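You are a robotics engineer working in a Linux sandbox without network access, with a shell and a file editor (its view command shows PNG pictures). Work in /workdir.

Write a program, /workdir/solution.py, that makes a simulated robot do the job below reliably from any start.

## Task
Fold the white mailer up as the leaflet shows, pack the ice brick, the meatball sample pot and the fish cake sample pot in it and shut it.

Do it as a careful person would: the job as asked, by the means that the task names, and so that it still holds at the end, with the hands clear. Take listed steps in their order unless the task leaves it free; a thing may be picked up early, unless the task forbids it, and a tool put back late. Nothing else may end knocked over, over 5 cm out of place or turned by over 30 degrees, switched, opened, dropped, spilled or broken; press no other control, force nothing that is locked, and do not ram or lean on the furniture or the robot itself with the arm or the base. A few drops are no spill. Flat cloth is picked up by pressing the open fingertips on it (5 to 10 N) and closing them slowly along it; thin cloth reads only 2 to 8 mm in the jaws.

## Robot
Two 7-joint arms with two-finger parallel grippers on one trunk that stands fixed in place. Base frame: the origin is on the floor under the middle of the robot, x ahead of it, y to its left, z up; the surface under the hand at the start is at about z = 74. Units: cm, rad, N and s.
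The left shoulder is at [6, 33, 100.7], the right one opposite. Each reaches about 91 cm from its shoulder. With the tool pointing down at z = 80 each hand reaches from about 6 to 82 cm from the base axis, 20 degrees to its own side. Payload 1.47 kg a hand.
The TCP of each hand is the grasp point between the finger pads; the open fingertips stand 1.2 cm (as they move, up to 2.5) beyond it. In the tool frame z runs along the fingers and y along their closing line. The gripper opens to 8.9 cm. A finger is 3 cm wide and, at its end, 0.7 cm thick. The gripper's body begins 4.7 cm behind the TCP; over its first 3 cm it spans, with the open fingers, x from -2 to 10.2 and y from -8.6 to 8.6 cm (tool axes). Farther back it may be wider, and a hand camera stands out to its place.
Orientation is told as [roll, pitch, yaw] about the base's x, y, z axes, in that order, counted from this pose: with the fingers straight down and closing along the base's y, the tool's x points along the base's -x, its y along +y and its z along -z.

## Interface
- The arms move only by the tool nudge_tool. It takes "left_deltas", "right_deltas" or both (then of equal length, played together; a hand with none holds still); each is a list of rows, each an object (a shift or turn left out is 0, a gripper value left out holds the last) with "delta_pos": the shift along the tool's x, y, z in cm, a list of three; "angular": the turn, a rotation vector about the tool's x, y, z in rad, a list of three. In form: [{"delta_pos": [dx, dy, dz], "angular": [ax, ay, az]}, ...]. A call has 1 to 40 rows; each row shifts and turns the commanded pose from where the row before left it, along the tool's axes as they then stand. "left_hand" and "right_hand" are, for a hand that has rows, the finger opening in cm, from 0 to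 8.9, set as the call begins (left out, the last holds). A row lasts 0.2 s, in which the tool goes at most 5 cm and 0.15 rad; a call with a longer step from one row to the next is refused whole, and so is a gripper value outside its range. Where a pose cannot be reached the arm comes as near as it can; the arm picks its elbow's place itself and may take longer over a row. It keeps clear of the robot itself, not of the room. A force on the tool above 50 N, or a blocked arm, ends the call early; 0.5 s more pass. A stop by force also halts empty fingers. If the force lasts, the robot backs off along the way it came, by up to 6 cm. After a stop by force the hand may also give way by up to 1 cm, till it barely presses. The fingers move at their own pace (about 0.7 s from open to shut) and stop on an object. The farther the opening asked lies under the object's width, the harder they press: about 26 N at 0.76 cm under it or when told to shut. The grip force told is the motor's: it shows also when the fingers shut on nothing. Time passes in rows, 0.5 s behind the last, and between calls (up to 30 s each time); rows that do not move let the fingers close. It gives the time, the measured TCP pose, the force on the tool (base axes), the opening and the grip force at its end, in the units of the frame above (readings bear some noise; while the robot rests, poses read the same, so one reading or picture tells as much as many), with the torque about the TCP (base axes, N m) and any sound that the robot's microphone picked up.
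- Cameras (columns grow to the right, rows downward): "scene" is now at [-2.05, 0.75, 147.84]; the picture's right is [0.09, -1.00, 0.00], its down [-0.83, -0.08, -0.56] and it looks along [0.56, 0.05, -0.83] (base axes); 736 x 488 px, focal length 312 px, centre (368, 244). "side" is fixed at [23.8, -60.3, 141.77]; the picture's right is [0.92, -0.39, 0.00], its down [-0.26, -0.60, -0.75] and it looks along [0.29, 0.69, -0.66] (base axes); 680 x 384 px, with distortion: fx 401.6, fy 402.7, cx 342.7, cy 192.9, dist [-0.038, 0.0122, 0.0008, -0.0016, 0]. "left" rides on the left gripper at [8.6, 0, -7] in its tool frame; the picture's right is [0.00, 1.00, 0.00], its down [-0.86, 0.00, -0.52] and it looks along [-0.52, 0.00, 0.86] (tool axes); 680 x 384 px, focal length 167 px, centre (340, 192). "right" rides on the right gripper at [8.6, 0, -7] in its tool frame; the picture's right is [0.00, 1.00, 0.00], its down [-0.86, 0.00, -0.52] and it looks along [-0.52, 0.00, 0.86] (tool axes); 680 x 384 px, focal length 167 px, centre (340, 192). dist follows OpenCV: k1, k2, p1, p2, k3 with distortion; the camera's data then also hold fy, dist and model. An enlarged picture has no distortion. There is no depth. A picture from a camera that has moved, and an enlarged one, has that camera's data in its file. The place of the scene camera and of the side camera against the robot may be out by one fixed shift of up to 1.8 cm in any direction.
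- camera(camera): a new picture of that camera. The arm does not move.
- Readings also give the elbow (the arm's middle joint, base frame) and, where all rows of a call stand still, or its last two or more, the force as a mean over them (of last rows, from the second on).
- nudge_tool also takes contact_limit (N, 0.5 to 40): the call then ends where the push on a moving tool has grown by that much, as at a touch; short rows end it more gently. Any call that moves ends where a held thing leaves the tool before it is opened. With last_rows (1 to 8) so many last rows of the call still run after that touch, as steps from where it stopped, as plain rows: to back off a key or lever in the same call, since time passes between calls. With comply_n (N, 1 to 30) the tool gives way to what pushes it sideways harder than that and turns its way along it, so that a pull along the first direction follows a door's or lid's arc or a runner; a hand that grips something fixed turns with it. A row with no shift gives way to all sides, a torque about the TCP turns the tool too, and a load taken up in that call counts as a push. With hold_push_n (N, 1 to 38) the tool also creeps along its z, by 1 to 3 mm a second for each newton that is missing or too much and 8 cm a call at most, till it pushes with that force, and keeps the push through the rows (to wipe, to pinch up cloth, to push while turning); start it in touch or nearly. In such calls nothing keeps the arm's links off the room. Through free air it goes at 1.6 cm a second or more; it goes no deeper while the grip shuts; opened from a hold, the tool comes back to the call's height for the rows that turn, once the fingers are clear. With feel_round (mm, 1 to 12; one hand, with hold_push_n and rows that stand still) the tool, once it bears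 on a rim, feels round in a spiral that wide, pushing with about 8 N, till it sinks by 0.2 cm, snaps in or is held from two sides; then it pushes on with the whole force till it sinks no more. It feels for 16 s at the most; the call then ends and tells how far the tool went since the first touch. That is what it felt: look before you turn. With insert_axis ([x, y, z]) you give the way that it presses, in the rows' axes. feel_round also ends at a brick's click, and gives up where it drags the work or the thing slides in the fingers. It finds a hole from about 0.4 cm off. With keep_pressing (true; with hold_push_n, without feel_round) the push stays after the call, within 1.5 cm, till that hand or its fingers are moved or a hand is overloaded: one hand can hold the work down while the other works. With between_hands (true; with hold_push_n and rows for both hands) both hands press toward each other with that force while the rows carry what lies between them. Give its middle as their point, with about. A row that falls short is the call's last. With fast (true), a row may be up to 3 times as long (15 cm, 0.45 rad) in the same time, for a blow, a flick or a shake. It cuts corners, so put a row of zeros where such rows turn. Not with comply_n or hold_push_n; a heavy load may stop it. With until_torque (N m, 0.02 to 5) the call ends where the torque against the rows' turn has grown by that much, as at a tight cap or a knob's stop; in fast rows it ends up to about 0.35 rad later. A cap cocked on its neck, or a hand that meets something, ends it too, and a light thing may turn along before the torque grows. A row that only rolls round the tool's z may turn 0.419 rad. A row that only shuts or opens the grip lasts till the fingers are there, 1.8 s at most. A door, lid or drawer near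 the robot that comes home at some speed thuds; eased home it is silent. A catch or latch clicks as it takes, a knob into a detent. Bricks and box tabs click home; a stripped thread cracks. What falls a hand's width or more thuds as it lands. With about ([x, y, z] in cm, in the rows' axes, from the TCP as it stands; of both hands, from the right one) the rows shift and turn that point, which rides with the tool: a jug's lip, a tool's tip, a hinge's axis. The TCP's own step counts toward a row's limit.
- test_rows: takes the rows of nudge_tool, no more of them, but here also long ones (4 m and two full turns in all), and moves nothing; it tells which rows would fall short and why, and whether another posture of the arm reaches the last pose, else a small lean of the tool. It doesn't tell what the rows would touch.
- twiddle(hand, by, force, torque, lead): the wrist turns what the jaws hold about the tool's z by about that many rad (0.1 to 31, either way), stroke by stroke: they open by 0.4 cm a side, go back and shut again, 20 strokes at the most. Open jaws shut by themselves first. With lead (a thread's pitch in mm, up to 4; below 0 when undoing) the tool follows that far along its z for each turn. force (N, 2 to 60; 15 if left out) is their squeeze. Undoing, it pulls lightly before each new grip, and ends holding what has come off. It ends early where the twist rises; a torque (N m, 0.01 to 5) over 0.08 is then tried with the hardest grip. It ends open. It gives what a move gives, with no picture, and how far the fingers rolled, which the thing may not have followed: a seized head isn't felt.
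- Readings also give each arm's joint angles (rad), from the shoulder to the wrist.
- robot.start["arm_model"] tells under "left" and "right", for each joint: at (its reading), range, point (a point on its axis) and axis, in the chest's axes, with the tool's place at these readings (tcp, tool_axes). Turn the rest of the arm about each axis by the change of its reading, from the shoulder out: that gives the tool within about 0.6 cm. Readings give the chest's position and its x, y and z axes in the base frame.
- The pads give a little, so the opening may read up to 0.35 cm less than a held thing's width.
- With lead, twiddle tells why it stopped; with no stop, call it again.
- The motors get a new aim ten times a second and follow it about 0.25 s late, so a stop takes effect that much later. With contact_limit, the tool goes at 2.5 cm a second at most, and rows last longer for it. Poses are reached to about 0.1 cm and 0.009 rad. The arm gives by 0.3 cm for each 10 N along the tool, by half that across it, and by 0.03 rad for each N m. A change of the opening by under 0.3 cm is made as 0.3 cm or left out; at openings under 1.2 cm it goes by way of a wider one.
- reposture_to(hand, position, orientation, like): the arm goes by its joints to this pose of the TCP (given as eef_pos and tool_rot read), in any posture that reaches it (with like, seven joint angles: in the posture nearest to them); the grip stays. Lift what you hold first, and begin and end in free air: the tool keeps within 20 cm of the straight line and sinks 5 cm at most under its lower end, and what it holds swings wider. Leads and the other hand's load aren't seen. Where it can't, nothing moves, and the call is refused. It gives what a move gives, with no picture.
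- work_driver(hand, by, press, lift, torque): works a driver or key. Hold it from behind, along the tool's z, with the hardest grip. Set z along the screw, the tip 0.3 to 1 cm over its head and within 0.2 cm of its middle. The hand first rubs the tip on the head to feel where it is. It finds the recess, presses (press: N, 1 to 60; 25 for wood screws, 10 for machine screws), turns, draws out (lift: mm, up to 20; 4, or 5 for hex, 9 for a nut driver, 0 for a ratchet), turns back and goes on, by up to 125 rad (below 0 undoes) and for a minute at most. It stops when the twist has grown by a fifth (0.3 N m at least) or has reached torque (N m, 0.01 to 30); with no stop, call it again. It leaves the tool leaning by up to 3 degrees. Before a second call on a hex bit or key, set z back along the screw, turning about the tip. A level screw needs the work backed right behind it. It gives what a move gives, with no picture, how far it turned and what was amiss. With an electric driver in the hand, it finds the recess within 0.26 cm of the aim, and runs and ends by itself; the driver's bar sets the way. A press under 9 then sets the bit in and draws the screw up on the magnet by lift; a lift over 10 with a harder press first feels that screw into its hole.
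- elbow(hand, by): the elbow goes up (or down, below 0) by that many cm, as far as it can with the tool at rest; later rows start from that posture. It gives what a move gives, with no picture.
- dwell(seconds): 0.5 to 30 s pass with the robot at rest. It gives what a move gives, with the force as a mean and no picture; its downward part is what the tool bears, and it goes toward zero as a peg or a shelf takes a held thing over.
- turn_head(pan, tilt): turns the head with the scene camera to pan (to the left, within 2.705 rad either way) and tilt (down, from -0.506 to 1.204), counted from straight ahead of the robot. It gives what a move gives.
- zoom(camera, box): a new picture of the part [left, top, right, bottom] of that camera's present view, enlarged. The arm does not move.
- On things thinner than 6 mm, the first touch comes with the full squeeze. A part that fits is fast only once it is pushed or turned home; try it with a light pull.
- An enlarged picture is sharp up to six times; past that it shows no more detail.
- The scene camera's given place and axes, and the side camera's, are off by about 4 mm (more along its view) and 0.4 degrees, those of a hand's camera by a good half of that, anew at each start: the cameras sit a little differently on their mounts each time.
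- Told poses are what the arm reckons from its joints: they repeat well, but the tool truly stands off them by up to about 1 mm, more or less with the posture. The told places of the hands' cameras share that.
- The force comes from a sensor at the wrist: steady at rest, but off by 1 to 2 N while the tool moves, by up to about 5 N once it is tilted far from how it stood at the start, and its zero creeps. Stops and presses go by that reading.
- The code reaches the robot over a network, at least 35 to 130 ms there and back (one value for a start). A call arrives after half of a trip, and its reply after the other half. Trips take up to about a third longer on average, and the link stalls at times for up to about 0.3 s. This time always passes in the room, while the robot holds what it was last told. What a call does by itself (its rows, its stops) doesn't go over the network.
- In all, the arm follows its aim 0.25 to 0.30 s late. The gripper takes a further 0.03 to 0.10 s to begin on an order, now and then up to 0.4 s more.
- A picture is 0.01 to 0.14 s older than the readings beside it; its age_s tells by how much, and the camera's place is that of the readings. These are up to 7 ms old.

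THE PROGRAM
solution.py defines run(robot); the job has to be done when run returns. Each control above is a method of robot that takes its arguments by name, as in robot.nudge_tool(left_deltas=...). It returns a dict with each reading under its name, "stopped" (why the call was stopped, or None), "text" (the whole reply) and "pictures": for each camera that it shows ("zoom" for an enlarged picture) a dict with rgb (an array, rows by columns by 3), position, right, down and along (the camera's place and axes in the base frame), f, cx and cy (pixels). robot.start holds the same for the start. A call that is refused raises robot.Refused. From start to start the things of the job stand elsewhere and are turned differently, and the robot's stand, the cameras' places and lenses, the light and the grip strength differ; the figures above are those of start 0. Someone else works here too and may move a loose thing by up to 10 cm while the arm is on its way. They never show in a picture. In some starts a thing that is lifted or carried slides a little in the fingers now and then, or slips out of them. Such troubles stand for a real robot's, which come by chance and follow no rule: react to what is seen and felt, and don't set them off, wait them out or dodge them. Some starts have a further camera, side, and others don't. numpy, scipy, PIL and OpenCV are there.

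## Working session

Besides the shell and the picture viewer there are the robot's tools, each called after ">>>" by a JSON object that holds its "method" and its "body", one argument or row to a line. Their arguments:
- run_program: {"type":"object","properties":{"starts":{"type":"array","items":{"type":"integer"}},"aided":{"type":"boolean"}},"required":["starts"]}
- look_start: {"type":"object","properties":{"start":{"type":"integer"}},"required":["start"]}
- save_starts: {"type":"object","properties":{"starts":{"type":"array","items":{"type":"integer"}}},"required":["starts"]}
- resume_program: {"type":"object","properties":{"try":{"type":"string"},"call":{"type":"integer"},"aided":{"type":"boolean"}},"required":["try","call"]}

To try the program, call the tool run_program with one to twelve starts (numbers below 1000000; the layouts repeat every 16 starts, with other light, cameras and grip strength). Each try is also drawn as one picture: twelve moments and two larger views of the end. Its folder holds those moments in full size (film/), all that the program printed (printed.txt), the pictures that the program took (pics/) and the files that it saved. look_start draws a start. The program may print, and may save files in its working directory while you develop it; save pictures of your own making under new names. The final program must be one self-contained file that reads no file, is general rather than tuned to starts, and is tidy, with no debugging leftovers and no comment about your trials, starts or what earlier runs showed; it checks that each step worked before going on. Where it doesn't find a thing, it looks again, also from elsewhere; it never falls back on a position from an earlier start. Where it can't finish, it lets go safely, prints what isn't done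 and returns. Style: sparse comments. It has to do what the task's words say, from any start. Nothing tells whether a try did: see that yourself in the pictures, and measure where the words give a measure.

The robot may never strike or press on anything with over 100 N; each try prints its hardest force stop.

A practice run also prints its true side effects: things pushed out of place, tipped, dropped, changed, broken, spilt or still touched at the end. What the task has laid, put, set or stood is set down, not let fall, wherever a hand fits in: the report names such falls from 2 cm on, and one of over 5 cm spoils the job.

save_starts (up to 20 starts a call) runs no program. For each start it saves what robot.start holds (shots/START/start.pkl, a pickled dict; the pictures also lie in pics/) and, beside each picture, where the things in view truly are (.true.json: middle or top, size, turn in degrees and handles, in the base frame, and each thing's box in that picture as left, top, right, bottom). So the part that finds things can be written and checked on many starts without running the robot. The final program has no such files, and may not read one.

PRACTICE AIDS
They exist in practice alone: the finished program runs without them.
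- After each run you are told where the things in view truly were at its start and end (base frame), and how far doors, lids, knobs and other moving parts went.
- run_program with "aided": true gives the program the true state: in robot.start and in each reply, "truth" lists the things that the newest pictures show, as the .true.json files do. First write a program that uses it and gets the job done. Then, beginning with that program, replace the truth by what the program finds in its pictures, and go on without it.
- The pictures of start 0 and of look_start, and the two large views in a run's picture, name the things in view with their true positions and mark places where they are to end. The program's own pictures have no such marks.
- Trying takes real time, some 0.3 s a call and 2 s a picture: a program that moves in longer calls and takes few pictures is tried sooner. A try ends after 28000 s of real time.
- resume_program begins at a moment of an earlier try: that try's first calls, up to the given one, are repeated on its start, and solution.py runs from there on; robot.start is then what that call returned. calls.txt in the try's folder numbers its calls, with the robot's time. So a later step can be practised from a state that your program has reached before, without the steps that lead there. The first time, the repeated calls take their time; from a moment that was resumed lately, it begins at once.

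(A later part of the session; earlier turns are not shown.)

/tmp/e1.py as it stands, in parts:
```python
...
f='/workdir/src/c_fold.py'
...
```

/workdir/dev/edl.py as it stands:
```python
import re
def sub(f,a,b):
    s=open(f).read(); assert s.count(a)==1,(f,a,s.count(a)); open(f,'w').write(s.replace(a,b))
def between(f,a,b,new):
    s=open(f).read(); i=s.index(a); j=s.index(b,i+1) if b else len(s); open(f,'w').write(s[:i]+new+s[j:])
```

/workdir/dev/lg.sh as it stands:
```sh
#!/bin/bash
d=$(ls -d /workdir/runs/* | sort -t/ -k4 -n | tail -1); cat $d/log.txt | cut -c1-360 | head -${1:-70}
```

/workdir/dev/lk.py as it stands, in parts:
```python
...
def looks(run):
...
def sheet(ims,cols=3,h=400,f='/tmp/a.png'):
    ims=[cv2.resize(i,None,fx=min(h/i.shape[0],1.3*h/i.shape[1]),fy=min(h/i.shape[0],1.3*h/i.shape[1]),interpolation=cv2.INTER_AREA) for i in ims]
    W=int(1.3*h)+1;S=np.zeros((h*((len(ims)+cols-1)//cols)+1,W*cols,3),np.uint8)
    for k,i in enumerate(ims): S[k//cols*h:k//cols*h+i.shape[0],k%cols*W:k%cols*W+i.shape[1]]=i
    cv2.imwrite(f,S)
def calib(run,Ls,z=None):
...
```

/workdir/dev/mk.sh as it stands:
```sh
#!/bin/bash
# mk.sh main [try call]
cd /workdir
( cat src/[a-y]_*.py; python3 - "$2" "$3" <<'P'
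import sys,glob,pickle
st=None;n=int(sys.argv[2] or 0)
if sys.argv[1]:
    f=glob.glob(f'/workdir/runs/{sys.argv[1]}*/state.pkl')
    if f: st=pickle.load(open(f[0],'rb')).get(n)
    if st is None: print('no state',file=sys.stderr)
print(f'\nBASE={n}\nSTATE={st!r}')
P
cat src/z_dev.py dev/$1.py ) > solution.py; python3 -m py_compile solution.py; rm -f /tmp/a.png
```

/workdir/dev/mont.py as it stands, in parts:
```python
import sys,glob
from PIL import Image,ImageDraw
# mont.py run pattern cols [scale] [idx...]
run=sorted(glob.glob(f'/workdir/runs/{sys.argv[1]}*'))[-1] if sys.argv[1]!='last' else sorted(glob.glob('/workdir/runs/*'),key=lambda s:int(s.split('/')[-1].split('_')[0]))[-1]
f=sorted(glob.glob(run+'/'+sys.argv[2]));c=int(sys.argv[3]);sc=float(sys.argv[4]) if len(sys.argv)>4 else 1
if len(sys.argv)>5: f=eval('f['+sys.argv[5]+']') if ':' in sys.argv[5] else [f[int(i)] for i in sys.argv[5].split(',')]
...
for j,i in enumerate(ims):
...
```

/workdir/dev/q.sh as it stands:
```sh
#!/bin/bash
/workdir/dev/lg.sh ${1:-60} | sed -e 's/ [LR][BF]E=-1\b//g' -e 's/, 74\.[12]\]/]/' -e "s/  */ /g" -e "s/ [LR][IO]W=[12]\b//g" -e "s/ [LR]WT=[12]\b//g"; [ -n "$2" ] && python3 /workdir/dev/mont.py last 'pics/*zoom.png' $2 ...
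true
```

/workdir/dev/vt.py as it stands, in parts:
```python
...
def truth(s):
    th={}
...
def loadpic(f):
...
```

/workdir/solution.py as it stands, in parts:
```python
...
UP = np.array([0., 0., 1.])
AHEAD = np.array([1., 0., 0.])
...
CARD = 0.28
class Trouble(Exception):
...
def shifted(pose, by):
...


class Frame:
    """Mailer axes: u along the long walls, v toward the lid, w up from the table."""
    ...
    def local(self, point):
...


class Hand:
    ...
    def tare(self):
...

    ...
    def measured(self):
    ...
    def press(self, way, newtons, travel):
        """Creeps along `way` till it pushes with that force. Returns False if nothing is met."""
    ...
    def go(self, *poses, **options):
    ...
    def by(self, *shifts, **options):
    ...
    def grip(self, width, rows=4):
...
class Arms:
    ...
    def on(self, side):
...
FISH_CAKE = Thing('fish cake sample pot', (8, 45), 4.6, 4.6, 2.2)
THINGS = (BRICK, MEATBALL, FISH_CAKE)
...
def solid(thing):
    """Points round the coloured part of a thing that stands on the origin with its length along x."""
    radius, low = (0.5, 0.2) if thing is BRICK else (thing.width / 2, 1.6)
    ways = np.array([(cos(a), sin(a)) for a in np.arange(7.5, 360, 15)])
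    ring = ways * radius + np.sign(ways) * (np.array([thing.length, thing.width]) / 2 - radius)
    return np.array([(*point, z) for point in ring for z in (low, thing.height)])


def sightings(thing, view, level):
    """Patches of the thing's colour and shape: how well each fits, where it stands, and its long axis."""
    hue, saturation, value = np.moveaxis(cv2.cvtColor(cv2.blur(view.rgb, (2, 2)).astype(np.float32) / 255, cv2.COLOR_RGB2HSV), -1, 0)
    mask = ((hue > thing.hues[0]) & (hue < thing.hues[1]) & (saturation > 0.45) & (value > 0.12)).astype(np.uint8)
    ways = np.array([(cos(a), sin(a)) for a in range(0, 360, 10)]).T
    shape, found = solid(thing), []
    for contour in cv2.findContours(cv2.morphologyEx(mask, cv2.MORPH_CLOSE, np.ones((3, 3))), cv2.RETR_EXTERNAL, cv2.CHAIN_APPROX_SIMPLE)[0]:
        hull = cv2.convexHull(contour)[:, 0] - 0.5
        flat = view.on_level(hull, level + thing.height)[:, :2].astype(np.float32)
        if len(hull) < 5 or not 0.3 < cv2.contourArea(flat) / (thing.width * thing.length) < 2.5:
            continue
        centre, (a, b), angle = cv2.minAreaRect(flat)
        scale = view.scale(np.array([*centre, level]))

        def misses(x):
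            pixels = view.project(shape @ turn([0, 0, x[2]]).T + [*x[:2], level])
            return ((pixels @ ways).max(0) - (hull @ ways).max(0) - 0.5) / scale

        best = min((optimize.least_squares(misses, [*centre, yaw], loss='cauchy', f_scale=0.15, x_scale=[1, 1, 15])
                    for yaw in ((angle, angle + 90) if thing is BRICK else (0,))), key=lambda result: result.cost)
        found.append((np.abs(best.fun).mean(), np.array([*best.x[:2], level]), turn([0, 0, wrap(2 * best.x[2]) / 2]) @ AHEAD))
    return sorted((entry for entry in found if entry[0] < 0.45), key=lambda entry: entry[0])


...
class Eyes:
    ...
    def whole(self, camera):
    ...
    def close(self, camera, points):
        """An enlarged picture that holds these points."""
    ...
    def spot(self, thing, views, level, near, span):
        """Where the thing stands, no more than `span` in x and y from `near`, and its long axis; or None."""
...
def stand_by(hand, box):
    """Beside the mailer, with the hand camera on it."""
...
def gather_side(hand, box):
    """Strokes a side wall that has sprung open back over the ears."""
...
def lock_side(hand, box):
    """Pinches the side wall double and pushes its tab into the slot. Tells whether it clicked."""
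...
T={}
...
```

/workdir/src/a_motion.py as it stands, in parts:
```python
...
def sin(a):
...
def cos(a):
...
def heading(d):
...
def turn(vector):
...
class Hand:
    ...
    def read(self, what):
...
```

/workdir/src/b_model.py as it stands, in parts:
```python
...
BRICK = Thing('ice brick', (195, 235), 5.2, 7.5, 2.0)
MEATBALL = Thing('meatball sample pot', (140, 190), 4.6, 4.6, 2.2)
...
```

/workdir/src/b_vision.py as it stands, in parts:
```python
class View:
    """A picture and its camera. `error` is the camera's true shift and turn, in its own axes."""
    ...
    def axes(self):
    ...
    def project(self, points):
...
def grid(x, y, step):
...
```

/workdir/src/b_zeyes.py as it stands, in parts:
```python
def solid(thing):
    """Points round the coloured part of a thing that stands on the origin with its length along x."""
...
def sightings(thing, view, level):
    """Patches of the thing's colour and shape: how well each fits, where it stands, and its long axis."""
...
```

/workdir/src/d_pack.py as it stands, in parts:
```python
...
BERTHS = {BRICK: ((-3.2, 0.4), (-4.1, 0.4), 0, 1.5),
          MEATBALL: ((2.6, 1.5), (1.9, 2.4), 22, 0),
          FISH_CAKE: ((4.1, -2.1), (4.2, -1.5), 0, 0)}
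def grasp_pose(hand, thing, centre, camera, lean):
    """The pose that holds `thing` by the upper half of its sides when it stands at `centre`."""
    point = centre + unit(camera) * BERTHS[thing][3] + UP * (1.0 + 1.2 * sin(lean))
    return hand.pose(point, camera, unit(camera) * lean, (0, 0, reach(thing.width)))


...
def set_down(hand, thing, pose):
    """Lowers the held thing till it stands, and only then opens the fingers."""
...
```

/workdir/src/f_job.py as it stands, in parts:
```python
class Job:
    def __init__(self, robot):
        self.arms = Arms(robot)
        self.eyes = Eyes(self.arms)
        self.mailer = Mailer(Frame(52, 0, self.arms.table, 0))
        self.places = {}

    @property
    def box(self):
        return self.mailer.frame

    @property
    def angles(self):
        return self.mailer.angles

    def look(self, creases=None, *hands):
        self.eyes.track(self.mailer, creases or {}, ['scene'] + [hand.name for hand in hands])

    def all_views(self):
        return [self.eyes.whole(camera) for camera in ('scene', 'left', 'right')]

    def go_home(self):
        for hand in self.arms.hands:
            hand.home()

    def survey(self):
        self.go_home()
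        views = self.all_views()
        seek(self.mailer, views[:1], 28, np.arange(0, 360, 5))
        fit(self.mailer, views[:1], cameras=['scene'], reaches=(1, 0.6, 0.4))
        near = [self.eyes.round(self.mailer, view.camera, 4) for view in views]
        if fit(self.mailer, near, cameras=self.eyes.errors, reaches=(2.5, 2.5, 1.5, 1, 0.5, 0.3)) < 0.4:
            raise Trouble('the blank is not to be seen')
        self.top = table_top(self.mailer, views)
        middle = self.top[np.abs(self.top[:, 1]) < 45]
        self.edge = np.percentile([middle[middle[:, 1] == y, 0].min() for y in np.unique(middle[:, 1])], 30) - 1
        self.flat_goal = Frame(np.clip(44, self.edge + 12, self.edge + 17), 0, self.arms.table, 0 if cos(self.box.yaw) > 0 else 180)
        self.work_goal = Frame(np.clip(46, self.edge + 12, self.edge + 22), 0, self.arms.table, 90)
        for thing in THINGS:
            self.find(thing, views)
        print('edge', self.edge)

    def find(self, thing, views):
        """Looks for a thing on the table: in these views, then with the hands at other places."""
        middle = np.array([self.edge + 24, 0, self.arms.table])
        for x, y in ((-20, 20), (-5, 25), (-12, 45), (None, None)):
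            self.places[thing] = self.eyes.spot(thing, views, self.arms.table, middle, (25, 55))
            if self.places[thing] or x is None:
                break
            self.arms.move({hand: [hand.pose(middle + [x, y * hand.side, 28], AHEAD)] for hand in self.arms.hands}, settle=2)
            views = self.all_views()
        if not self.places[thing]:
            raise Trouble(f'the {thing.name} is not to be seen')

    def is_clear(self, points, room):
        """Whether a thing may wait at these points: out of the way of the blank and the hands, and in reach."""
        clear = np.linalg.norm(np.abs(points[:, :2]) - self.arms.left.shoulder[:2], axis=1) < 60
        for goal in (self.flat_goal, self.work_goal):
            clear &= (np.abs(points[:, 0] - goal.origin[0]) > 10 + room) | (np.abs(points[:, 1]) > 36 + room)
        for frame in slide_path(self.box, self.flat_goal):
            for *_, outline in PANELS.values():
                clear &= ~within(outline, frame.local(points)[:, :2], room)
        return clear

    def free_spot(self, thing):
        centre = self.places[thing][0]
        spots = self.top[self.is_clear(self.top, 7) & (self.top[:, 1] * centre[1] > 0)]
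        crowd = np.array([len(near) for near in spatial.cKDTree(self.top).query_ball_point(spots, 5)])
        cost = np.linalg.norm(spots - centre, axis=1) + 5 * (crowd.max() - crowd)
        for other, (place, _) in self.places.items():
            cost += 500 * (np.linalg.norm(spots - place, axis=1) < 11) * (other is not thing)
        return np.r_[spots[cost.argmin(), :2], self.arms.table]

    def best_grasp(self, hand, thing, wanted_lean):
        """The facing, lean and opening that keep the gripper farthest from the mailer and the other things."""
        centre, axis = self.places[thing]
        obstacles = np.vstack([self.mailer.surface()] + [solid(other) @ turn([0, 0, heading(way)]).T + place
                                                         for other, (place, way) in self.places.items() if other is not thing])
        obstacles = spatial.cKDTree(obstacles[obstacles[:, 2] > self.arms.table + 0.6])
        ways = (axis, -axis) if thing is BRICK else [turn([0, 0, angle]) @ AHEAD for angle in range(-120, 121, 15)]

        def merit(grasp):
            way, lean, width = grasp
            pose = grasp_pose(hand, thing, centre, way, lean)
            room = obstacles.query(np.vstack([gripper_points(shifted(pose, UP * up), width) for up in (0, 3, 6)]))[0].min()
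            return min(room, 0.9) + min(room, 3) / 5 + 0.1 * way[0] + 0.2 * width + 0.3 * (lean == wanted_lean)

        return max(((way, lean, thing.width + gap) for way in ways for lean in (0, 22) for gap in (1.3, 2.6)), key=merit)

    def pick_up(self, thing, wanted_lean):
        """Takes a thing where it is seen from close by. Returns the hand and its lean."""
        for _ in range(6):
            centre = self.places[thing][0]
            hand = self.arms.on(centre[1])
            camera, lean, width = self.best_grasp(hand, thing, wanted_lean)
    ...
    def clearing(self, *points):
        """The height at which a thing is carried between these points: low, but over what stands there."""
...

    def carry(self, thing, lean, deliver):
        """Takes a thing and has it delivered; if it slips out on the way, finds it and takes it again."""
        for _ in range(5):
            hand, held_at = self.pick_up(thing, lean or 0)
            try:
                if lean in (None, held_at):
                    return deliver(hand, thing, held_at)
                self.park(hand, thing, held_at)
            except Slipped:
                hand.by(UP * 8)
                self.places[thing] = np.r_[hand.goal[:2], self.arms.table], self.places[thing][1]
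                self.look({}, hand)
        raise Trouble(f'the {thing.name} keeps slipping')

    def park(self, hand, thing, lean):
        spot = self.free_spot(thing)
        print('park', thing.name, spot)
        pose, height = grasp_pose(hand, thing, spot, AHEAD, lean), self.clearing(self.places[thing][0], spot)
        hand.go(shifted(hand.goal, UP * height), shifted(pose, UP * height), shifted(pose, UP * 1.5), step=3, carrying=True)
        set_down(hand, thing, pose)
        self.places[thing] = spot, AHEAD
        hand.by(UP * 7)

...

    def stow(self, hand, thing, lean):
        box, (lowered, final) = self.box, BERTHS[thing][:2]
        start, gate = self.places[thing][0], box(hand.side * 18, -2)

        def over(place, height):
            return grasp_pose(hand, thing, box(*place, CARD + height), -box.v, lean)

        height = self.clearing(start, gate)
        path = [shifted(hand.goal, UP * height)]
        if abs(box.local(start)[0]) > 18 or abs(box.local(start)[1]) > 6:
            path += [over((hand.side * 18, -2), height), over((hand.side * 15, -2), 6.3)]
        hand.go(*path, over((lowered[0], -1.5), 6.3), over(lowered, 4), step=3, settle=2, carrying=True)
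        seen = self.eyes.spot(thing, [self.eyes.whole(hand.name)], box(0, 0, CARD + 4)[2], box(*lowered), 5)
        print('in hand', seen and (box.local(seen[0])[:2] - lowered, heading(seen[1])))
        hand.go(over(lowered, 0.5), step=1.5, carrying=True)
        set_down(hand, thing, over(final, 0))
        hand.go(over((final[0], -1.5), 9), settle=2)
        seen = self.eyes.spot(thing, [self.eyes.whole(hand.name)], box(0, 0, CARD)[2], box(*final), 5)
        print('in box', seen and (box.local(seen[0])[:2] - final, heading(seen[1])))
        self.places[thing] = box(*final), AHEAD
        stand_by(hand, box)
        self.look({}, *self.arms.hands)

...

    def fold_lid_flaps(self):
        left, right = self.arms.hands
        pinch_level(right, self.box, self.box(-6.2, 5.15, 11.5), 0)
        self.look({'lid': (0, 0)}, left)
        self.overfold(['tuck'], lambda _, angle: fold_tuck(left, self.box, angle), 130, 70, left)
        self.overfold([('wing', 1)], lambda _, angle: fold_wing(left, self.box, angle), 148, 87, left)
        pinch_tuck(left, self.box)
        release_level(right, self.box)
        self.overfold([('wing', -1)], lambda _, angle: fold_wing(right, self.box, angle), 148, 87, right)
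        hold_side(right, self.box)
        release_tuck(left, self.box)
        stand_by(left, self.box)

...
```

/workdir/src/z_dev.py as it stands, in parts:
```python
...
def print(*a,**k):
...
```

>>> {"method": "resume_program", "body": {
  "try": "066_start3",
  "call": 305,
  "aided": true
}}

```text
start 3: the program ran to its end; ended at 603 s after 26 calls; force stops 0; side effects: sample box front is still touched; picture: runs/067_start3/film.png
truly, at the start (base frame, cm): white mailer middle [38.8, -4.6, 74.1], turned -67.0 degrees; ice brick middle [39.5, -27.9, 75.0], turned -95.0 degrees; white mailer inside top [39.2, -4.5, 74.3], turned -67.0 degrees; meatball sample pot middle [60.1, 22.6, 75.1], turned -88.0 degrees; fish cake sample pot middle [47.7, 18.6, 75.1], turned -61.0 degrees; white mailer right outer wall middle [43.6, -15.7, 74.1], turned to -0.0 degrees (shut 90.0, open 0.0); white mailer right wall top middle [44.7, -18.4, 74.1], turned to -0.0 degrees (shut 90.0, open 0.0); white mailer right inner wall middle [45.9, -21.1, 74.1], turned to 0.0 degrees (shut 90.0, open 0.0); white mailer right back ear middle [50.3, -11.9, 74.1], turned to 0.0 degrees (shut 90.0, open 0.0); white mailer right front ear middle [36.2, -18.0, 74.1], turned to -0.0 degrees (shut 90.0, open 0.0); white mailer back wall middle [46.0, -1.5, 74.1], turned to -0.0 degrees (shut 90.0, open 0.0); white mailer front wall middle [31.7, -7.7, 74.1], turned to 0.0 degrees (shut 90.0, open 0.0); white mailer right lid wing middle [57.1, -7.8, 74.1], turned to 0.0 degrees (shut 90.0, open 0.0); white mailer lid middle [53.0, 1.5, 74.1], turned to -0.0 degrees (shut 90.0, open 0.0); white mailer left back ear middle [41.4, 8.7, 74.1], turned to 0.0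 degrees (shut 90.0, open 0.0); white mailer left lid wing middle [49.1, 10.8, 74.1], turned to 0.0 degrees (shut 90.0, open 0.0)
truly, at the end (base frame, cm): white mailer middle [45.0, -0.1, 74.2], turned 90.0 degrees; ice brick middle [39.8, -44.0, 75.0], turned -91.0 degrees; white mailer inside top [44.6, -0.1, 74.3], turned 90.0 degrees; meatball sample pot middle [60.1, 22.6, 75.1], turned -88.0 degrees; fish cake sample pot middle [63.1, 34.1, 75.1], turned -61.0 degrees; white mailer right wall top middle [45.0, 8.9, 79.5], turned to 89.0 degrees (shut 90.0, open 0.0); white mailer front wall middle [50.1, -0.1, 76.8], turned to 90.6 degrees (shut 90.0, open 0.0); white mailer left inner wall middle [45.0, -8.7, 76.9], turned to 91.6 degrees (shut 90.0, open 0.0); white mailer right lid wing middle [39.8, 10.0, 84.5], turned to 0.1 degrees (shut 90.0, open 0.0); white mailer left outer wall middle [45.0, -9.4, 76.8], turned to 89.5 degrees (shut 90.0, open 0.0); white mailer left wall top middle [45.0, -9.1, 79.5], turned to 87.6 degrees (shut 90.0, open 0.0); white mailer right inner wall middle [45.0, 8.6, 76.9], turned to 90.2 degrees (shut 90.0, open 0.0); white mailer right outer wall middle [45.0, 9.3, 76.8], turned to 89.5 degrees (shut 90.0, open 0.0); white mailer right front ear middle [47.9, 8.9, 76.6], turned to 89.4 degrees (shut 90.0, open 0.0); white mailer right back ear middle [42.0, 8.9, 76.7], turned to 89.4 degrees (shut 90.0, open 0.0); white mailer lid middle [39.8, -0.1, 84.5], turned to 1.0 degrees (shut 90.0, open 0.0)
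truly, parts that move: white mailer right outer wall turns from 90 (shut) to 0 (open) degrees: -0 at the start, -0 to 90.6 on the way, 89.5 at the end; white mailer right wall top turns from 90 (shut) to 0 (open) degrees: -0 at the start, -0 to 99.3 on the way, 89 at the end; white mailer right inner wall turns from 90 (shut) to 0 (open) degrees: 0 at the start, 0 to 109 on the way, 90.2 at the end; white mailer right back ear turns from 90 (shut) to 0 (open) degrees: 0 at the start, 0 to 93 on the way, 89.4 at the end; white mailer right front ear turns from 90 (shut) to 0 (open) degrees: -0 at the start, -0 to 93.7 on the way, 89.4 at the end; white mailer back wall turns from 90 (shut) to 0 (open) degrees: -0 at the start, -0 to 89.2 on the way, 89.2 at the end; white mailer front wall turns from 90 (shut) to 0 (open) degrees: 0 at the start, 0 to 90.7 on the way, 90.6 at the end; white mailer right lid wing turns from 90 (shut) to 0 (open) degrees: 0 at the start, 0 to 0.2 on the way, 0.1 at the end
```

```bash
cd /workdir && dev/q.sh 60
```

```text
308 gather 10.5 L [ 0.6 -0.5 0.7] R [-0.1 1.8 13.1] [45.0, 0.0] 90.0 0 BW=89 FW=91 LIW=92 LOW=90 LWT=88 RBE=89 RFE=89 RIW=37 ROW=52 RWT=59
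309 gather 8.4 L [ 0.7 -0.5 0.8] R [-0.2 1.9 14.1] [45.0, 0.0] 90.0 0 BW=89 FW=91 LIW=92 LOW=90 LWT=88 RBE=89 RFE=89 RIW=39 ROW=65 RWT=67
310 gather 6.8 L [0.9 0.3 2. ] R [-0.2 1.7 14. ] [45.0, 0.0] 90.0 0 FW=91 LIW=92 LOW=90 LWT=88 RBE=90 RFE=89 RIW=46 ROW=68 RWT=71
311 gathered L [ 1.2 -0.2 0.5] R [-0.5 1.4 14.3] [45.0, 0.0] 90.0 0 FW=91 LIW=92 LOW=90 LWT=88 RBE=91 RFE=89 RIW=44 ROW=83 RWT=70
322 pinch 0.91 L [-0.7 2.6 1. ] R [-0.5 0.7 14.1] [45.0, 0.0] 90.0 0 BW=89 FW=91 LIW=92 LOW=90 LWT=88 RBE=90 RFE=90 RIW=109 ROW=90 RWT=71
323 NOTE ['heard: click']
323 push 0.96 L [-8.7 7.3 23.4] R [ 0.6 0.5 13.2] [45.0, -0.1] 90.0 0 BW=89 FW=91 LIW=92 LOW=90 LWT=88 RBE=90 RFE=90 RIW=100 ROW=90 RWT=80
330 press L [-2.7 0.4 11.4] R [ 0.2 0.6 13.6] [45.0, -0.1] 90.0 0 FW=91 LIW=92 LOW=90 LWT=88 RBE=90 RFE=90 RIW=90 ROW=90 RWT=89
True
```

```bash
cd /workdir && cat dev/vt.py | head -40; d=$(ls -d runs/064*); grep -n -E "camera|zoom" $d/calls.txt | tail -32 | head -20; ls $d/pics | tail -32 | head -20; grep -A1 calibrated $d/log.txt
```

```text
import pickle,json,glob,sys,time
for f in ('a_motion','b_model','b_vision'): exec(open(f'/workdir/src/{f}.py').read())
np.set_printoptions(precision=2,suppress=True,linewidth=200)
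def truth(s):
    th={}
    for f in glob.glob(f'/workdir/shots/{s}/pics/*.true.json'):
        for t in json.load(open(f))['things']: th[t['name']]=t
    return th
def draw(m,v,reach=.2):
    im=v.rgb[...,::-1].copy();o=Outline(m,v)
    if not len(o.panel): return im
    o.match(reach)
    pl=tuple(map(np.array, zip(*m.placements().values())));ok=o.found&(abs(o.misses(pl))<.11)
    for p,k in zip(o.in_picture()[0],ok): cv2.circle(im,tuple(np.rint(p*16).astype(int)),20,(0,200,0) if k else (0,0,255),-1,cv2.LINE_AA,4)
    return im
def loadpic(f):
    j=json.load(open(f+'.json'));j['rgb']=cv2.imread(f+'.png')[...,::-1];return j
232:232 461.3 s camera
233:233 461.6 s zoom
234:234 461.7 s zoom
265:265 507.7 s zoom
266:266 507.8 s zoom
267:267 507.8 s zoom
274:274 518.9 s zoom
275:275 518.9 s zoom
285:285 539.6 s zoom
286:286 539.7 s zoom
316:316 583.4 s zoom
317:317 583.5 s zoom
318:318 583.6 s zoom
320:320 586.5 s camera
325:325 596.9 s camera
336:336 609.2 s camera
338:338 611.1 s zoom
339:339 611.1 s zoom
340:340 611.2 s zoom
341:341 611.4 s camera
386_zoom.json
386_zoom.png
387_zoom.json
387_zoom.png
388_zoom.json
388_zoom.png
389_scene.json
389_scene.png
390_zoom.json
390_zoom.png
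391_zoom.json
391_zoom.png
392_zoom.json
392_zoom.png
394_left.json
394_left.png
400_zoom.json
400_zoom.png
401_zoom.json
401_zoom.png
calibrated {'scene': array([ 0.59, -0.6 ,  0.43, -0.49,  0.06,  0.15]), 'left': array([ 0.15, -0.22, -0.32,  0.07,  0.11,  0.25]), 'right': array([-0.06,  0.19,  0.3 , -0.14,  0.03, -0.04])} [40.06  0.01 74.21] -2.444740454692275 ([39.9, 0.0, 74.2], -3.0)
== back 85 139.4
```

```bash
cd /workdir && cat > /tmp/t.py <<'EOF'
exec(open('/workdir/dev/lk.py').read())
d=glob.glob('/workdir/runs/064*')[0]
Ls=looks('064')
m,vs,err=calib('064',Ls,74.0)
calls=[int(l.split()[0]) for l in open(d+'/calls.txt') if l.split()[-1] in('zoom','camera')]
pics=sorted(glob.glob(d+'/pics/*.png'),key=lambda f:int(f.split('/')[-1].split('_')[0]))
pm=dict(zip(calls[::-1],pics[::-1]))
ims=[]
for c,cam,th,lev in ((320,'right',BRICK,74),(325,'right',BRICK,78.28),(336,'right',BRICK,74.28),(346,'left',MEATBALL,74),(355,'left',MEATBALL,74.28)):
    v=View(cam,loadpic(pm[c][:-4]),err[cam]);s=sightings(th,v,lev);print(c,v.position,s)
    im=v.rgb[...,::-1].copy();p=v.project(solid(th)@turn([0,0,heading(s[0][2])]).T+s[0][1]);c0=p.mean(0).astype(int)
    lo=np.maximum(c0-[90,70],0);im=cv2.resize(im[lo[1]:lo[1]+140,lo[0]:lo[0]+180],None,fx=3,fy=3,interpolation=cv2.INTER_CUBIC)
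    for q in p: cv2.circle(im,tuple(np.rint(((q-lo)+.5)*3).astype(int)),1,(0,0,255),-1)
    ims.append(im)
sheet(ims,3,340)
EOF
python3 /tmp/t.py
```

```text
calib 0.9212513484358145 [40.07  0.   74.  ] -2.4116095897912726 [39.9  0.  74.2] {'scene': array([ 0.6 , -0.5 ,  0.6 , -0.48,  0.07,  0.18]), 'left': array([ 0.15, -0.3 , -0.14,  0.03,  0.1 ,  0.28]), 'right': array([-0.06,  0.09,  0.47, -0.15,  0.03, -0.01])}
320 [ 49.8  -44.02  92.81] [(np.float64(0.3105637676087266), array([ 40.38, -44.13,  74.  ]), array([1., 0., 0.]))]
325 [54.61 -3.26 88.14] [(np.float64(0.21366189973964442), array([44.13, -3.51, 78.28]), array([1.  , 0.02, 0.  ]))]
336 [56.57 -4.17 93.11] [(np.float64(0.1963474580138673), array([43.84, -4.42, 74.28]), array([1.  , 0.01, 0.  ]))]
346 [71.82 22.86 89.65] [(np.float64(0.14852346776860378), array([60.28, 22.61, 74.  ]), array([ 1. , -0.1,  0. ]))]
355 [55.22  2.3  90.07] [(np.float64(0.1233303123729922), array([42.96,  3.68, 74.28]), array([ 1.  , -0.03,  0.  ]))]
```

View /tmp/a.png

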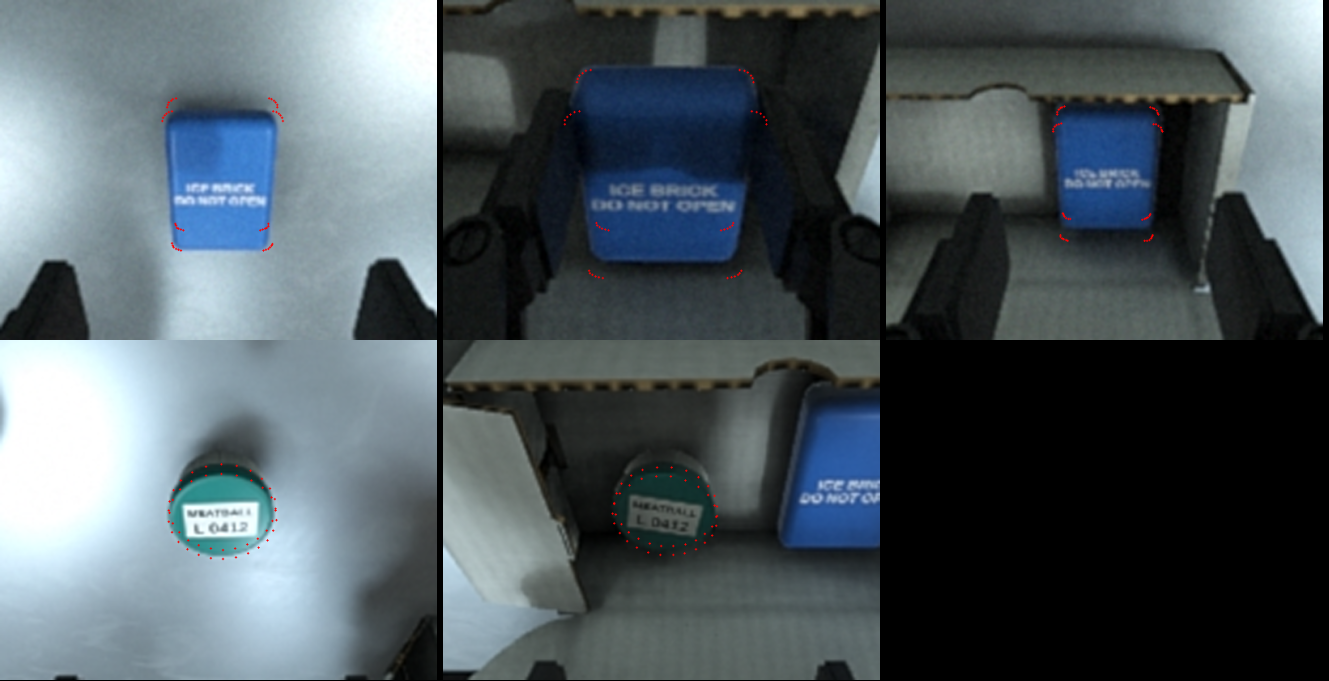

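```bash
cd /workdir && cat > /tmp/t.py <<'EOF'
exec(open('/workdir/dev/lk.py').read())
t=truth(3);print({k:v.get('size') for k,v in t.items() if 'mailer' not in k})
d=glob.glob('/workdir/runs/064*')[0]
Ls=looks('064')
m,vs,err=calib('064',Ls,74.0)
calls=[int(l.split()[0]) for l in open(d+'/calls.txt') if l.split()[-1] in('zoom','camera')]
pics=sorted(glob.glob(d+'/pics/*.png'),key=lambda f:int(f.split('/')[-1].split('_')[0]))
pm=dict(zip(calls[::-1],pics[::-1]))
def mk(L,W,r,e,low,top):
    def solid(thing):
        ways = np.array([(cos(a), sin(a)) for a in np.arange(7.5, 360, 15)])
        rr=r if thing is BRICK else W/2
        return np.array([(*p,z) for z,ins in ((low,0),(top-e,0),(top-.3*e,.3*e),(top,e)) for p in ways*(rr-ins)+np.sign(ways)*(np.array([L,W])/2-rr)])
    return solid
for th,cs,Ps in ((BRICK,((320,'right',74,(39.8,-44.0)),(325,'right',78.28,(44.2,-3.4)),(336,'right',74.28,(44.2,-4.4))),[(7.5,5.2,.5,.0,.2,2),(7.5,5.2,.5,.5,.6,2),(7.2,5.2,.5,.4,.5,2),(7.0,5.2,.5,.4,.5,2),(7.0,5.0,.5,.4,.5,2),(7.2,5.0,.5,.4,.8,2)]),
   (MEATBALL,((346,'left',74,(60.1,22.6)),(355,'left',74.28,(43.0,3.7))),[(4.6,4.6,0,0,1.6,2.2),(4.5,4.5,0,0,1.7,2.2),(4.4,4.4,0,0,1.7,2.2),(4.4,4.4,0,0,1.6,2.1),(4.5,4.5,0,.2,1.7,2.2)])):
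  for P in Ps:
    solid=mk(*P);print(P,end=' ')
    for c,cam,lev,tr in cs:
        s=sightings(th,View(cam,loadpic(pm[c][:-4]),err[cam]),lev)[0];print('%.2f'%s[0],s[1][:2]-tr,end=' ')
    print()
EOF
python3 /tmp/t.py
```

```text
{'ice brick': [5.2, 7.5, 2.0], 'meatball sample pot': [4.6, 4.6, 2.2], 'fish cake sample pot': [4.6, 4.6, 2.2]}
calib 0.9212513484358145 [40.07  0.   74.  ] -2.4116095897912726 [39.9  0.  74.2] {'scene': array([ 0.6 , -0.5 ,  0.6 , -0.48,  0.07,  0.18]), 'left': array([ 0.15, -0.3 , -0.14,  0.03,  0.1 ,  0.28]), 'right': array([-0.06,  0.09,  0.47, -0.15,  0.03, -0.01])}
(7.5, 5.2, 0.5, 0.0, 0.2, 2) 0.31 [ 0.58 -0.13] 0.21 [-0.07 -0.11] 0.20 [-0.36 -0.02] 
(7.5, 5.2, 0.5, 0.5, 0.6, 2) 0.12 [ 0.08 -0.09] 0.09 [ 0.18 -0.11] 0.08 [-0.19 -0.05] 
(7.2, 5.2, 0.5, 0.4, 0.5, 2) 0.07 [ 0.19 -0.09] 0.07 [ 0.24 -0.11] 0.05 [-0.13 -0.06] 
(7.0, 5.2, 0.5, 0.4, 0.5, 2) 0.04 [ 0.22 -0.09] 0.06 [ 0.3 -0.1] 0.06 [-0.08 -0.07] 
(7.0, 5.0, 0.5, 0.4, 0.5, 2) 0.05 [ 0.25 -0.1 ] 0.06 [ 0.34 -0.09] 0.09 [-0.04 -0.07] 
(7.2, 5.0, 0.5, 0.4, 0.8, 2) 0.03 [ 0.26 -0.1 ] 0.07 [ 0.39 -0.1 ] 0.07 [ 0.   -0.08] 
(4.6, 4.6, 0, 0, 1.6, 2.2) 0.15 [0.18 0.01] 0.12 [-0.04 -0.02] 
(4.5, 4.5, 0, 0, 1.7, 2.2) 0.10 [0.29 0.05] 0.07 [ 0.08 -0.03] 
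(4.4, 4.4, 0, 0, 1.7, 2.2) 0.06 [0.33 0.07] 0.05 [ 0.11 -0.02] 
(4.4, 4.4, 0, 0, 1.6, 2.1) 0.06 [0.26 0.07] 0.04 [ 0.03 -0.01] 
(4.5, 4.5, 0, 0.2, 1.7, 2.2) 0.07 [0.26 0.07] 0.05 [ 0.04 -0.02] 
```

```bash
cd /workdir && cat > /tmp/e1.py <<'EOF'
exec(open('/workdir/dev/edl.py').read())
f='/workdir/src/b_vision.py'
between(f,"    radius, low = (0.5, 0.2)","def sightings(",'''    corner, rings = (0.6, {0.6: 0.6, 1.4: 0.6, 1.85: 0.4, 2: 0}) if thing is BRICK else (2.3, {1.6: 2.2, 2.15: 2.2})
    ways = np.array([(cos(a), sin(a)) for a in np.arange(7.5, 360, 15)])
    core = np.sign(ways) * (np.array([thing.length, thing.width]) / 2 - corner)
    return np.array([(*point, z) for z, radius in rings.items() for point in core + ways * radius])


''')
f='/workdir/src/d_pack.py'
sub(f,'''by the upper half of its sides when''','''by its sides when''')
sub(f,"UP * (1.0 + 1.2 * sin(lean))","UP * (0.7 + 1.3 * sin(lean))")
s=open(f).read()+'''

def slide_thing(hand, box, start, end):
    """Slides a thing over the mailer's floor under the shut fingertips. Places are (u, v)."""
    offset = np.clip(start, (-5.5, -1.4), (5.5, 2)) - start

    def pose(place, height):
        return hand.pose(box(*(place + offset), height), -box.v, -box.v * 22)

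    hand.go(pose(start, 22), pose(start, 6.5), width=0, settle=2)
    hand.tare()
    hand.go(pose(start, 2), step=0.4, contact_limit=3)
    if hand.press(-UP, 3, 0.8):
        hand.by(box.axes[:, :2] @ (end - start), step=0.4, contact_limit=8)
    hand.by(UP * 6)
'''
open(f,'w').write(s)
f='/workdir/src/f_job.py'
between(f,"    def carry(","    def park(",'''    def carry(self, thing, lean, deliver):
        """Takes a thing and has it delivered; if it slips out on the way, finds it and takes it again."""
        for _ in range(6):
            hand, held_at = self.take_again(thing) if self.is_packed(thing) else self.pick_up(thing, lean or 0)
            try:
                if lean in (None, held_at):
                    return deliver(hand, thing, held_at)
                self.park(hand, thing, held_at)
            except Slipped:
                self.places[thing] = np.r_[hand.goal[:2], self.arms.table], self.places[thing][1]
                hand.by(UP * 8)
                if self.walled:
                    self.inspect(hand)
        raise Trouble(f'the {thing.name} keeps slipping')

''')
between(f,"    def stow(","    def fold_lid_flaps(",'''    @property
    def walled(self):
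        return self.angles['outer', 1] > 60

    def in_box(self, thing):
        return self.box.local(self.places[thing][0])[:2]

    def is_packed(self, thing):
        return self.walled and np.all(np.abs(self.in_box(thing)) < (8, 4.5))

    def inspect(self, hand):
        """Looks into the mailer from above and notes what lies in it."""
        box = self.box
        beside, above = (hand.pose(box(hand.side * 3, v, 23), -box.v) for v in (-3, 4))
        hand.go(np.r_[hand.goal[:2], beside[2], hand.goal[3:]], beside, above, settle=2)
        self.look({}, hand)
        view = self.eyes.close(hand.name, self.box.origin + grid(7, 10, 1))
        for thing in THINGS:
            seen = self.eyes.spot(thing, [view], self.arms.table + CARD, self.box.origin, (5, 8.5))
            if seen:
                self.places[thing] = seen
            elif self.is_packed(thing):
                self.places[thing] = self.box(hand.side * 14, 0), AHEAD
        hand.go(beside)

    def arrange(self, thing, place, tolerance):
        """Slides a thing in the mailer till it is seen at `place`."""
        for _ in range(4):
            if not self.is_packed(thing) or np.abs(self.in_box(thing) - place).max() < tolerance:
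                return
            hand = self.arms.on(place[0])
            self.make_way(hand)
            slide_thing(hand, self.box, self.in_box(thing), place)
            self.inspect(hand)

    def make_way(self, hand):
        stand_by(self.arms.on(-hand.side), self.box)

    def take_again(self, thing):
        """Takes a thing that has fallen into the mailer, to set it down properly."""
        lowered, _, lean, _ = BERTHS[thing]
        self.arrange(thing, np.array(lowered), 0.7)
        hand = self.arms.on(lowered[0])
        self.make_way(hand)
        grasp = grasp_pose(hand, thing, self.places[thing][0], -self.box.v, lean)
        hand.go(shifted(grasp, UP * 18 - self.box.v * 2), shifted(grasp, UP * 7 - self.box.v), shifted(grasp, UP * 3), width=thing.width + 1)
        hand.go(grasp, step=0.5, contact_limit=6)
        hand.grip(thing.width - 0.8, 5)
        return hand, lean

    def stow(self, hand, thing, lean):
        box, (lowered, final) = self.box, BERTHS[thing][:2]

        def over(place, height):
            return grasp_pose(hand, thing, box(*place, CARD + height), -box.v, lean)

        if not self.is_packed(thing):
            s, height = hand.side, self.clearing(self.places[thing][0], box(hand.side * 18, -2))
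            path = [shifted(hand.goal, UP * height)]
            if np.any(np.abs(self.in_box(thing)) > (18, 6)):
                path += [over((s * 18, -2), height), over((s * 14.5, -1.5), 6.3)]
            hand.go(*path, over((s * 5, -1.2), 6.3), over((s * 4, -1), 3.5), over(lowered, 3), step=3, carrying=True)
        hand.go(over(lowered, 0.6), step=1.5, carrying=True)
        set_down(hand, thing, over(final, 0))
        self.places[thing] = box(*final), AHEAD
        hand.go(over((final[0], -1.5), 9))
        self.inspect(hand)

    def pack(self, thing):
        for _ in range(3):
            self.carry(thing, BERTHS[thing][2], self.stow)
            self.arrange(thing, np.array(BERTHS[thing][1]), 0.7)
            for hand in self.arms.hands:
                stand_by(hand, self.box)
            print('packed', self.in_box(thing))
            if self.is_packed(thing):
                return
        raise Trouble(f'the {thing.name} is not in the mailer')

''')
EOF
python3 /tmp/e1.py; cat > dev/t1.py <<'EOF'
VERBOSE=True;CHEAT=True;STOP=None
def tf(du=0,dv=0,dz=0):
    t=T['white mailer'];f=Frame(*t['centre'][:2],74,t['yaw']);return Frame(*f(du,dv,dz),f.yaw)
def main(J):
    J.eyes.whole('scene');h=J.arms.left;box=J.mailer.frame=tf();J.arms.table=74.
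    for x in J.arms.hands: x.goal=x.measured()
    J.eyes.errors.update({'scene': np.array([ 0.6 , -0.5 ,  0.6 , -0.48,  0.07,  0.18]), 'left': np.array([ 0.15, -0.3 , -0.14,  0.03,  0.1 ,  0.28]), 'right': np.array([-0.06,  0.09,  0.47, -0.15,  0.03, -0.01])})
    J.all_views()
    h.by(UP*5)
    gather_side(h,box)
    print(lock_side(h,box))
    J.inspect(h)
    J.pack(MEATBALL)
    J.pack(FISH_CAKE)
EOF
dev/mk.sh t1 064 344; sed -i 's/^BASE=344/BASE=353/' solution.py
```

```text
Traceback (most recent call last):
  File "/tmp/e1.py", line 3, in <module>
    between(f,"    radius, low = (0.5, 0.2)","def sightings(",'''    corner, rings = (0.6, {0.6: 0.6, 1.4: 0.6, 1.85: 0.4, 2: 0}) if thing is BRICK else (2.3, {1.6: 2.2, 2.15: 2.2})
    ~~~~~~~^^^^^^^^^^^^^^^^^^^^^^^^^^^^^^^^^^^^^^^^^^^^^^^^^^^^^^^^^^^^^^^^^^^^^^^^^^^^^^^^^^^^^^^^^^^^^^^^^^^^^^^^^^^^^^^^^^^^^^^^^^^^^^^^^^^^^^^^^^^^^^^^^^^^^^^^^^^^^^^^^^^^^^^^^^
  File "<string>", line 5, in between
ValueError: substring not found
```

>>> {"method": "resume_program", "body": {
  "try": "064_start3",
  "call": 353,
  "aided": true
}}

```text
start 3: the program ran to its end; ended at 675 s after 35 calls; force stops 0; side effects: none; picture: runs/068_start3/film.png
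truly, at the start (base frame, cm): white mailer middle [38.8, -4.6, 74.1], turned -67.0 degrees; ice brick middle [39.5, -27.9, 75.0], turned -95.0 degrees; white mailer inside top [39.2, -4.5, 74.3], turned -67.0 degrees; meatball sample pot middle [60.1, 22.6, 75.1], turned -88.0 degrees; fish cake sample pot middle [47.7, 18.6, 75.1], turned -61.0 degrees; white mailer right outer wall middle [43.6, -15.7, 74.1], turned to -0.0 degrees (shut 90.0, open 0.0); white mailer right wall top middle [44.7, -18.4, 74.1], turned to -0.0 degrees (shut 90.0, open 0.0); white mailer right inner wall middle [45.9, -21.1, 74.1], turned to 0.0 degrees (shut 90.0, open 0.0); white mailer right back ear middle [50.3, -11.9, 74.1], turned to 0.0 degrees (shut 90.0, open 0.0); white mailer right front ear middle [36.2, -18.0, 74.1], turned to -0.0 degrees (shut 90.0, open 0.0); white mailer back wall middle [46.0, -1.5, 74.1], turned to -0.0 degrees (shut 90.0, open 0.0); white mailer front wall middle [31.7, -7.7, 74.1], turned to 0.0 degrees (shut 90.0, open 0.0); white mailer right lid wing middle [57.1, -7.8, 74.1], turned to 0.0 degrees (shut 90.0, open 0.0); white mailer lid middle [53.0, 1.5, 74.1], turned to -0.0 degrees (shut 90.0, open 0.0); white mailer left back ear middle [41.4, 8.7, 74.1], turned to 0.0 degrees (shut 90.0, open 0.0); white mailer left lid wing middle [49.1, 10.8, 74.1], turned to 0.0 degrees (shut 90.0, open 0.0)
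truly, at the end (base frame, cm): white mailer middle [45.1, -6.0, 74.1], turned 91.0 degrees; ice brick middle [44.2, -9.9, 75.3], turned -89.0 degrees; white mailer inside top [44.7, -6.0, 74.3], turned 91.0 degrees; meatball sample pot middle [37.7, -12.0, 76.1], turned -128.0 degrees; fish cake sample pot middle [63.1, 34.1, 75.1], turned -61.0 degrees; white mailer right inner wall middle [44.9, 7.6, 78.7], turned to 12.1 degrees (shut 90.0, open 0.0); white mailer right lid wing middle [39.9, 4.0, 84.5], turned to 0.0 degrees (shut 90.0, open 0.0); white mailer right wall top middle [44.8, 8.4, 76.0], turned to 80.5 degrees (shut 90.0, open 0.0); white mailer right outer wall middle [44.9, 5.9, 74.9], turned to 15.8 degrees (shut 90.0, open 0.0); white mailer right front ear middle [47.8, 2.9, 76.6], turned to 93.8 degrees (shut 90.0, open 0.0); white mailer right back ear middle [42.1, 2.8, 76.6], turned to 93.1 degrees (shut 90.0, open 0.0); white mailer left lid wing middle [40.3, -16.2, 84.5], turned to 0.2 degrees (shut 90.0, open 0.0); white mailer lid middle [40.1, -6.1, 84.4], turned to -0.1 degrees (shut 90.0, open 0.0); white mailer left wall top middle [45.3, -15.0, 79.5], turned to 87.6 degrees (shut 90.0, open 0.0); white mailer front wall middle [50.2, -5.9, 76.8], turned to 90.7 degrees (shut 90.0, open 0.0); white mailer back wall middle [40.0, -6.1, 76.8], turned to 90.9 degrees (shut 90.0, open 0.0)
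truly, parts that move: white mailer right outer wall turns from 90 (shut) to 0 (open) degrees: -0 at the start, -0 to 90.6 on the way, 15.8 at the end; white mailer right wall top turns from 90 (shut) to 0 (open) degrees: -0 at the start, -0 to 139 on the way, 80.5 at the end; white mailer right inner wall turns from 90 (shut) to 0 (open) degrees: 0 at the start, -6.7 to 108.2 on the way, 12.1 at the end; white mailer right back ear turns from 90 (shut) to 0 (open) degrees: 0 at the start, 0 to 111.8 on the way, 93.1 at the end; white mailer right front ear turns from 90 (shut) to 0 (open) degrees: -0 at the start, -0 to 108.6 on the way, 93.8 at the end; white mailer back wall turns from 90 (shut) to 0 (open) degrees: -0 at the start, -0 to 91 on the way, 90.9 at the end; white mailer front wall turns from 90 (shut) to 0 (open) degrees: 0 at the start, 0 to 91.1 on the way, 90.7 at the end; white mailer right lid wing turns from 90 (shut) to 0 (open) degrees: 0 at the start, 0 to 0.2 on the way, 0 at the end
```

```bash
cd /workdir && dev/q.sh 80 | grep -v ^touch
```

```text
360 gather 10.5 L [0.2 1.1 5.8] R [-0.4 -0.4 0.3] [45.1, -0.3] 90.0 0 BW=89 FW=91 RBE=90 RFE=89 RIW=65 ROW=52 RWT=56
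361 gather 8.4 L [0.3 0.3 4.2] R [-0.1 -0.3 0.2] [45.1, -0.3] 90.0 0 BW=89 FW=91 RBE=90 RFE=90 RIW=65 ROW=52 RWT=56
362 gather 6.8 L [-0.4 3.1 8.2] R [-0.2 -0.3 0.5] [45.1, -0.6] 90.0 0 BW=89 FW=91 RBE=92 RFE=90 RIW=63 ROW=53 RWT=58
363 gathered L [ 0.5 5.6 15.7] R [-0.3 -0.3 0.5] [45.3, -1.9] 90.0 0 BW=89 FW=91 RBE=93 RFE=90 RIW=41 ROW=50 RWT=78
374 pinch 2.08 L [-0.8 0.2 5.6] R [ 0. -0.3 0.6] [45.2, -3.4] 91.0 0 BW=91 FW=91 LWT=88 RBE=101 RFE=99 RIW=47 RWT=135
376 pinch 0.0 L [ 0.5 -0.3 1.2] R [-0.3 -0.4 0.6] [45.2, -3.5] 91.0 0 BW=91 FW=91 LWT=88 RBE=94 RFE=94 RIW=36 ROW=8 RWT=122
377 push 0.0 L [ 0. -0.7 3. ] R [-0.1 -0.5 0.5] [45.2, -3.5] 92.0 0 BW=91 FW=91 LWT=88 RBE=95 RFE=95 RIW=44 RWT=131
379 pinch 0.0 L [ 0.4 -0.2 1. ] R [ 0. -0.5 0.3] [45.2, -4.5] 91.0 0 BW=91 FW=91 LWT=88 RBE=93 RFE=94 RIW=29 ROW=8 RWT=110
380 push 0.0 L [ 0.5 -0.9 2. ] R [ 0. -0.3 0.5] [45.2, -4.5] 91.0 0 BW=91 FW=91 LWT=88 RBE=93 RFE=94 RIW=36 RWT=124
387 press L [ 0.3 -0.5 0.4] R [-0.2 -0.3 0.6] [45.1, -6.0] 91.0 0 BW=91 FW=91 LWT=88 RBE=93 RFE=94 RIW=12 ROW=16 RWT=82
False
Traceback (most recent call last):
 File "solution.py", line 1563, in run
 if 'main' in globals(): main(J)
 ~~~~^^^
 File "solution.py", line 1584, in main
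 J.inspect(h)
 ^^^^^^^^^
AttributeError: 'Job' object has no attribute 'inspect'
```

```bash
cd /workdir && grep -n -A9 "^def solid" src/b_vision.py; cat dev/edl.py; head -5 /tmp/e1.py | cut -c1-100
```

```text
import re
def sub(f,a,b):
    s=open(f).read(); assert s.count(a)==1,(f,a,s.count(a)); open(f,'w').write(s.replace(a,b))
def between(f,a,b,new):
    s=open(f).read(); i=s.index(a); j=s.index(b,i+1) if b else len(s); open(f,'w').write(s[:i]+new+s[j:])
exec(open('/workdir/dev/edl.py').read())
f='/workdir/src/b_vision.py'
between(f,"    radius, low = (0.5, 0.2)","def sightings(",'''    corner, rings = (0.6, {0.6: 0.6, 1.
    ways = np.array([(cos(a), sin(a)) for a in np.arange(7.5, 360, 15)])
    core = np.sign(ways) * (np.array([thing.length, thing.width]) / 2 - corner)
```

```bash
cd /workdir && wc -l src/*; tail -30 src/b_vision.py | cut -c1-150; ls -d runs/06*; ls runs/064*/ ; grep -c "def solid" runs/06*/*.py
```

```text
  224 src/a_motion.py
   66 src/b_model.py
  204 src/b_vision.py
  127 src/b_zeyes.py
  365 src/c_fold.py
   30 src/d_pack.py
  125 src/e_shut.py
  319 src/f_job.py
  109 src/z_dev.py
 1569 total
    return met.sum() / max(len(met), 50)


def seek(mailer, views, span, turns):
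    """Searches wide views for the mailer as it is folded, within `span` of its last place and at these turns."""
    outlines, centre, shifts = [Outline(mailer, view) for view in views], mailer.frame.origin, grid(span, span, 1.5)
    for outline in outlines:
        for name in ('points', 'along', 'outward', 'falling'):
            setattr(outline, name, getattr(outline, name)[::3])
    ranked = []
    for angle in turns:
        rot = turn([0, 0, angle])
        scores = sum(outline.evidence(0.8, rot, (centre - rot @ centre + shifts)[:, None]).sum(1) for outline in outlines)
        ranked.append((scores.max(), angle, shifts[scores.argmax()]))
    ranked.sort(key=lambda entry: -entry[0])
    places = [Mailer(Frame(*(centre + shift), mailer.frame.yaw + angle), mailer.angles) for _, angle, shift in ranked[:6]]
    mailer.frame = max(places, key=lambda place: fit(place, views, reaches=(1.5, 1, 0.6, 0.4))).frame


def grid(x, y, step):
    return np.array([(a, b, 0) for a in np.arange(-x, x + 0.01, step) for b in np.arange(-y, y + 0.01, step)])


def scan(mailer, views, crease, angles):
    """Sets one crease to the angle that the views bear out best."""
    def score(angle):
        mailer.angles[crease] = angle
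        return sum((Outline(mailer, view).evidence(0.2) - 0.3).sum() for view in views)

    mailer.angles[crease] = max([mailer.angles[crease], *angles], key=score)
runs/060_start3
runs/061_start3
runs/062_start3
runs/063_start3
runs/064_start3
runs/065_start3
runs/066_start3
runs/067_start3
runs/068_start3
calls.txt
film
film.png
log.txt
looks.pkl
pics
printed.txt
solution.py
state.pkl
runs/060_start3/solution.py:1
runs/061_start3/solution.py:1
runs/062_start3/solution.py:1
runs/063_start3/solution.py:1
runs/064_start3/solution.py:1
runs/065_start3/solution.py:1
runs/066_start3/solution.py:1
runs/067_start3/solution.py:1
runs/068_start3/solution.py:1
```

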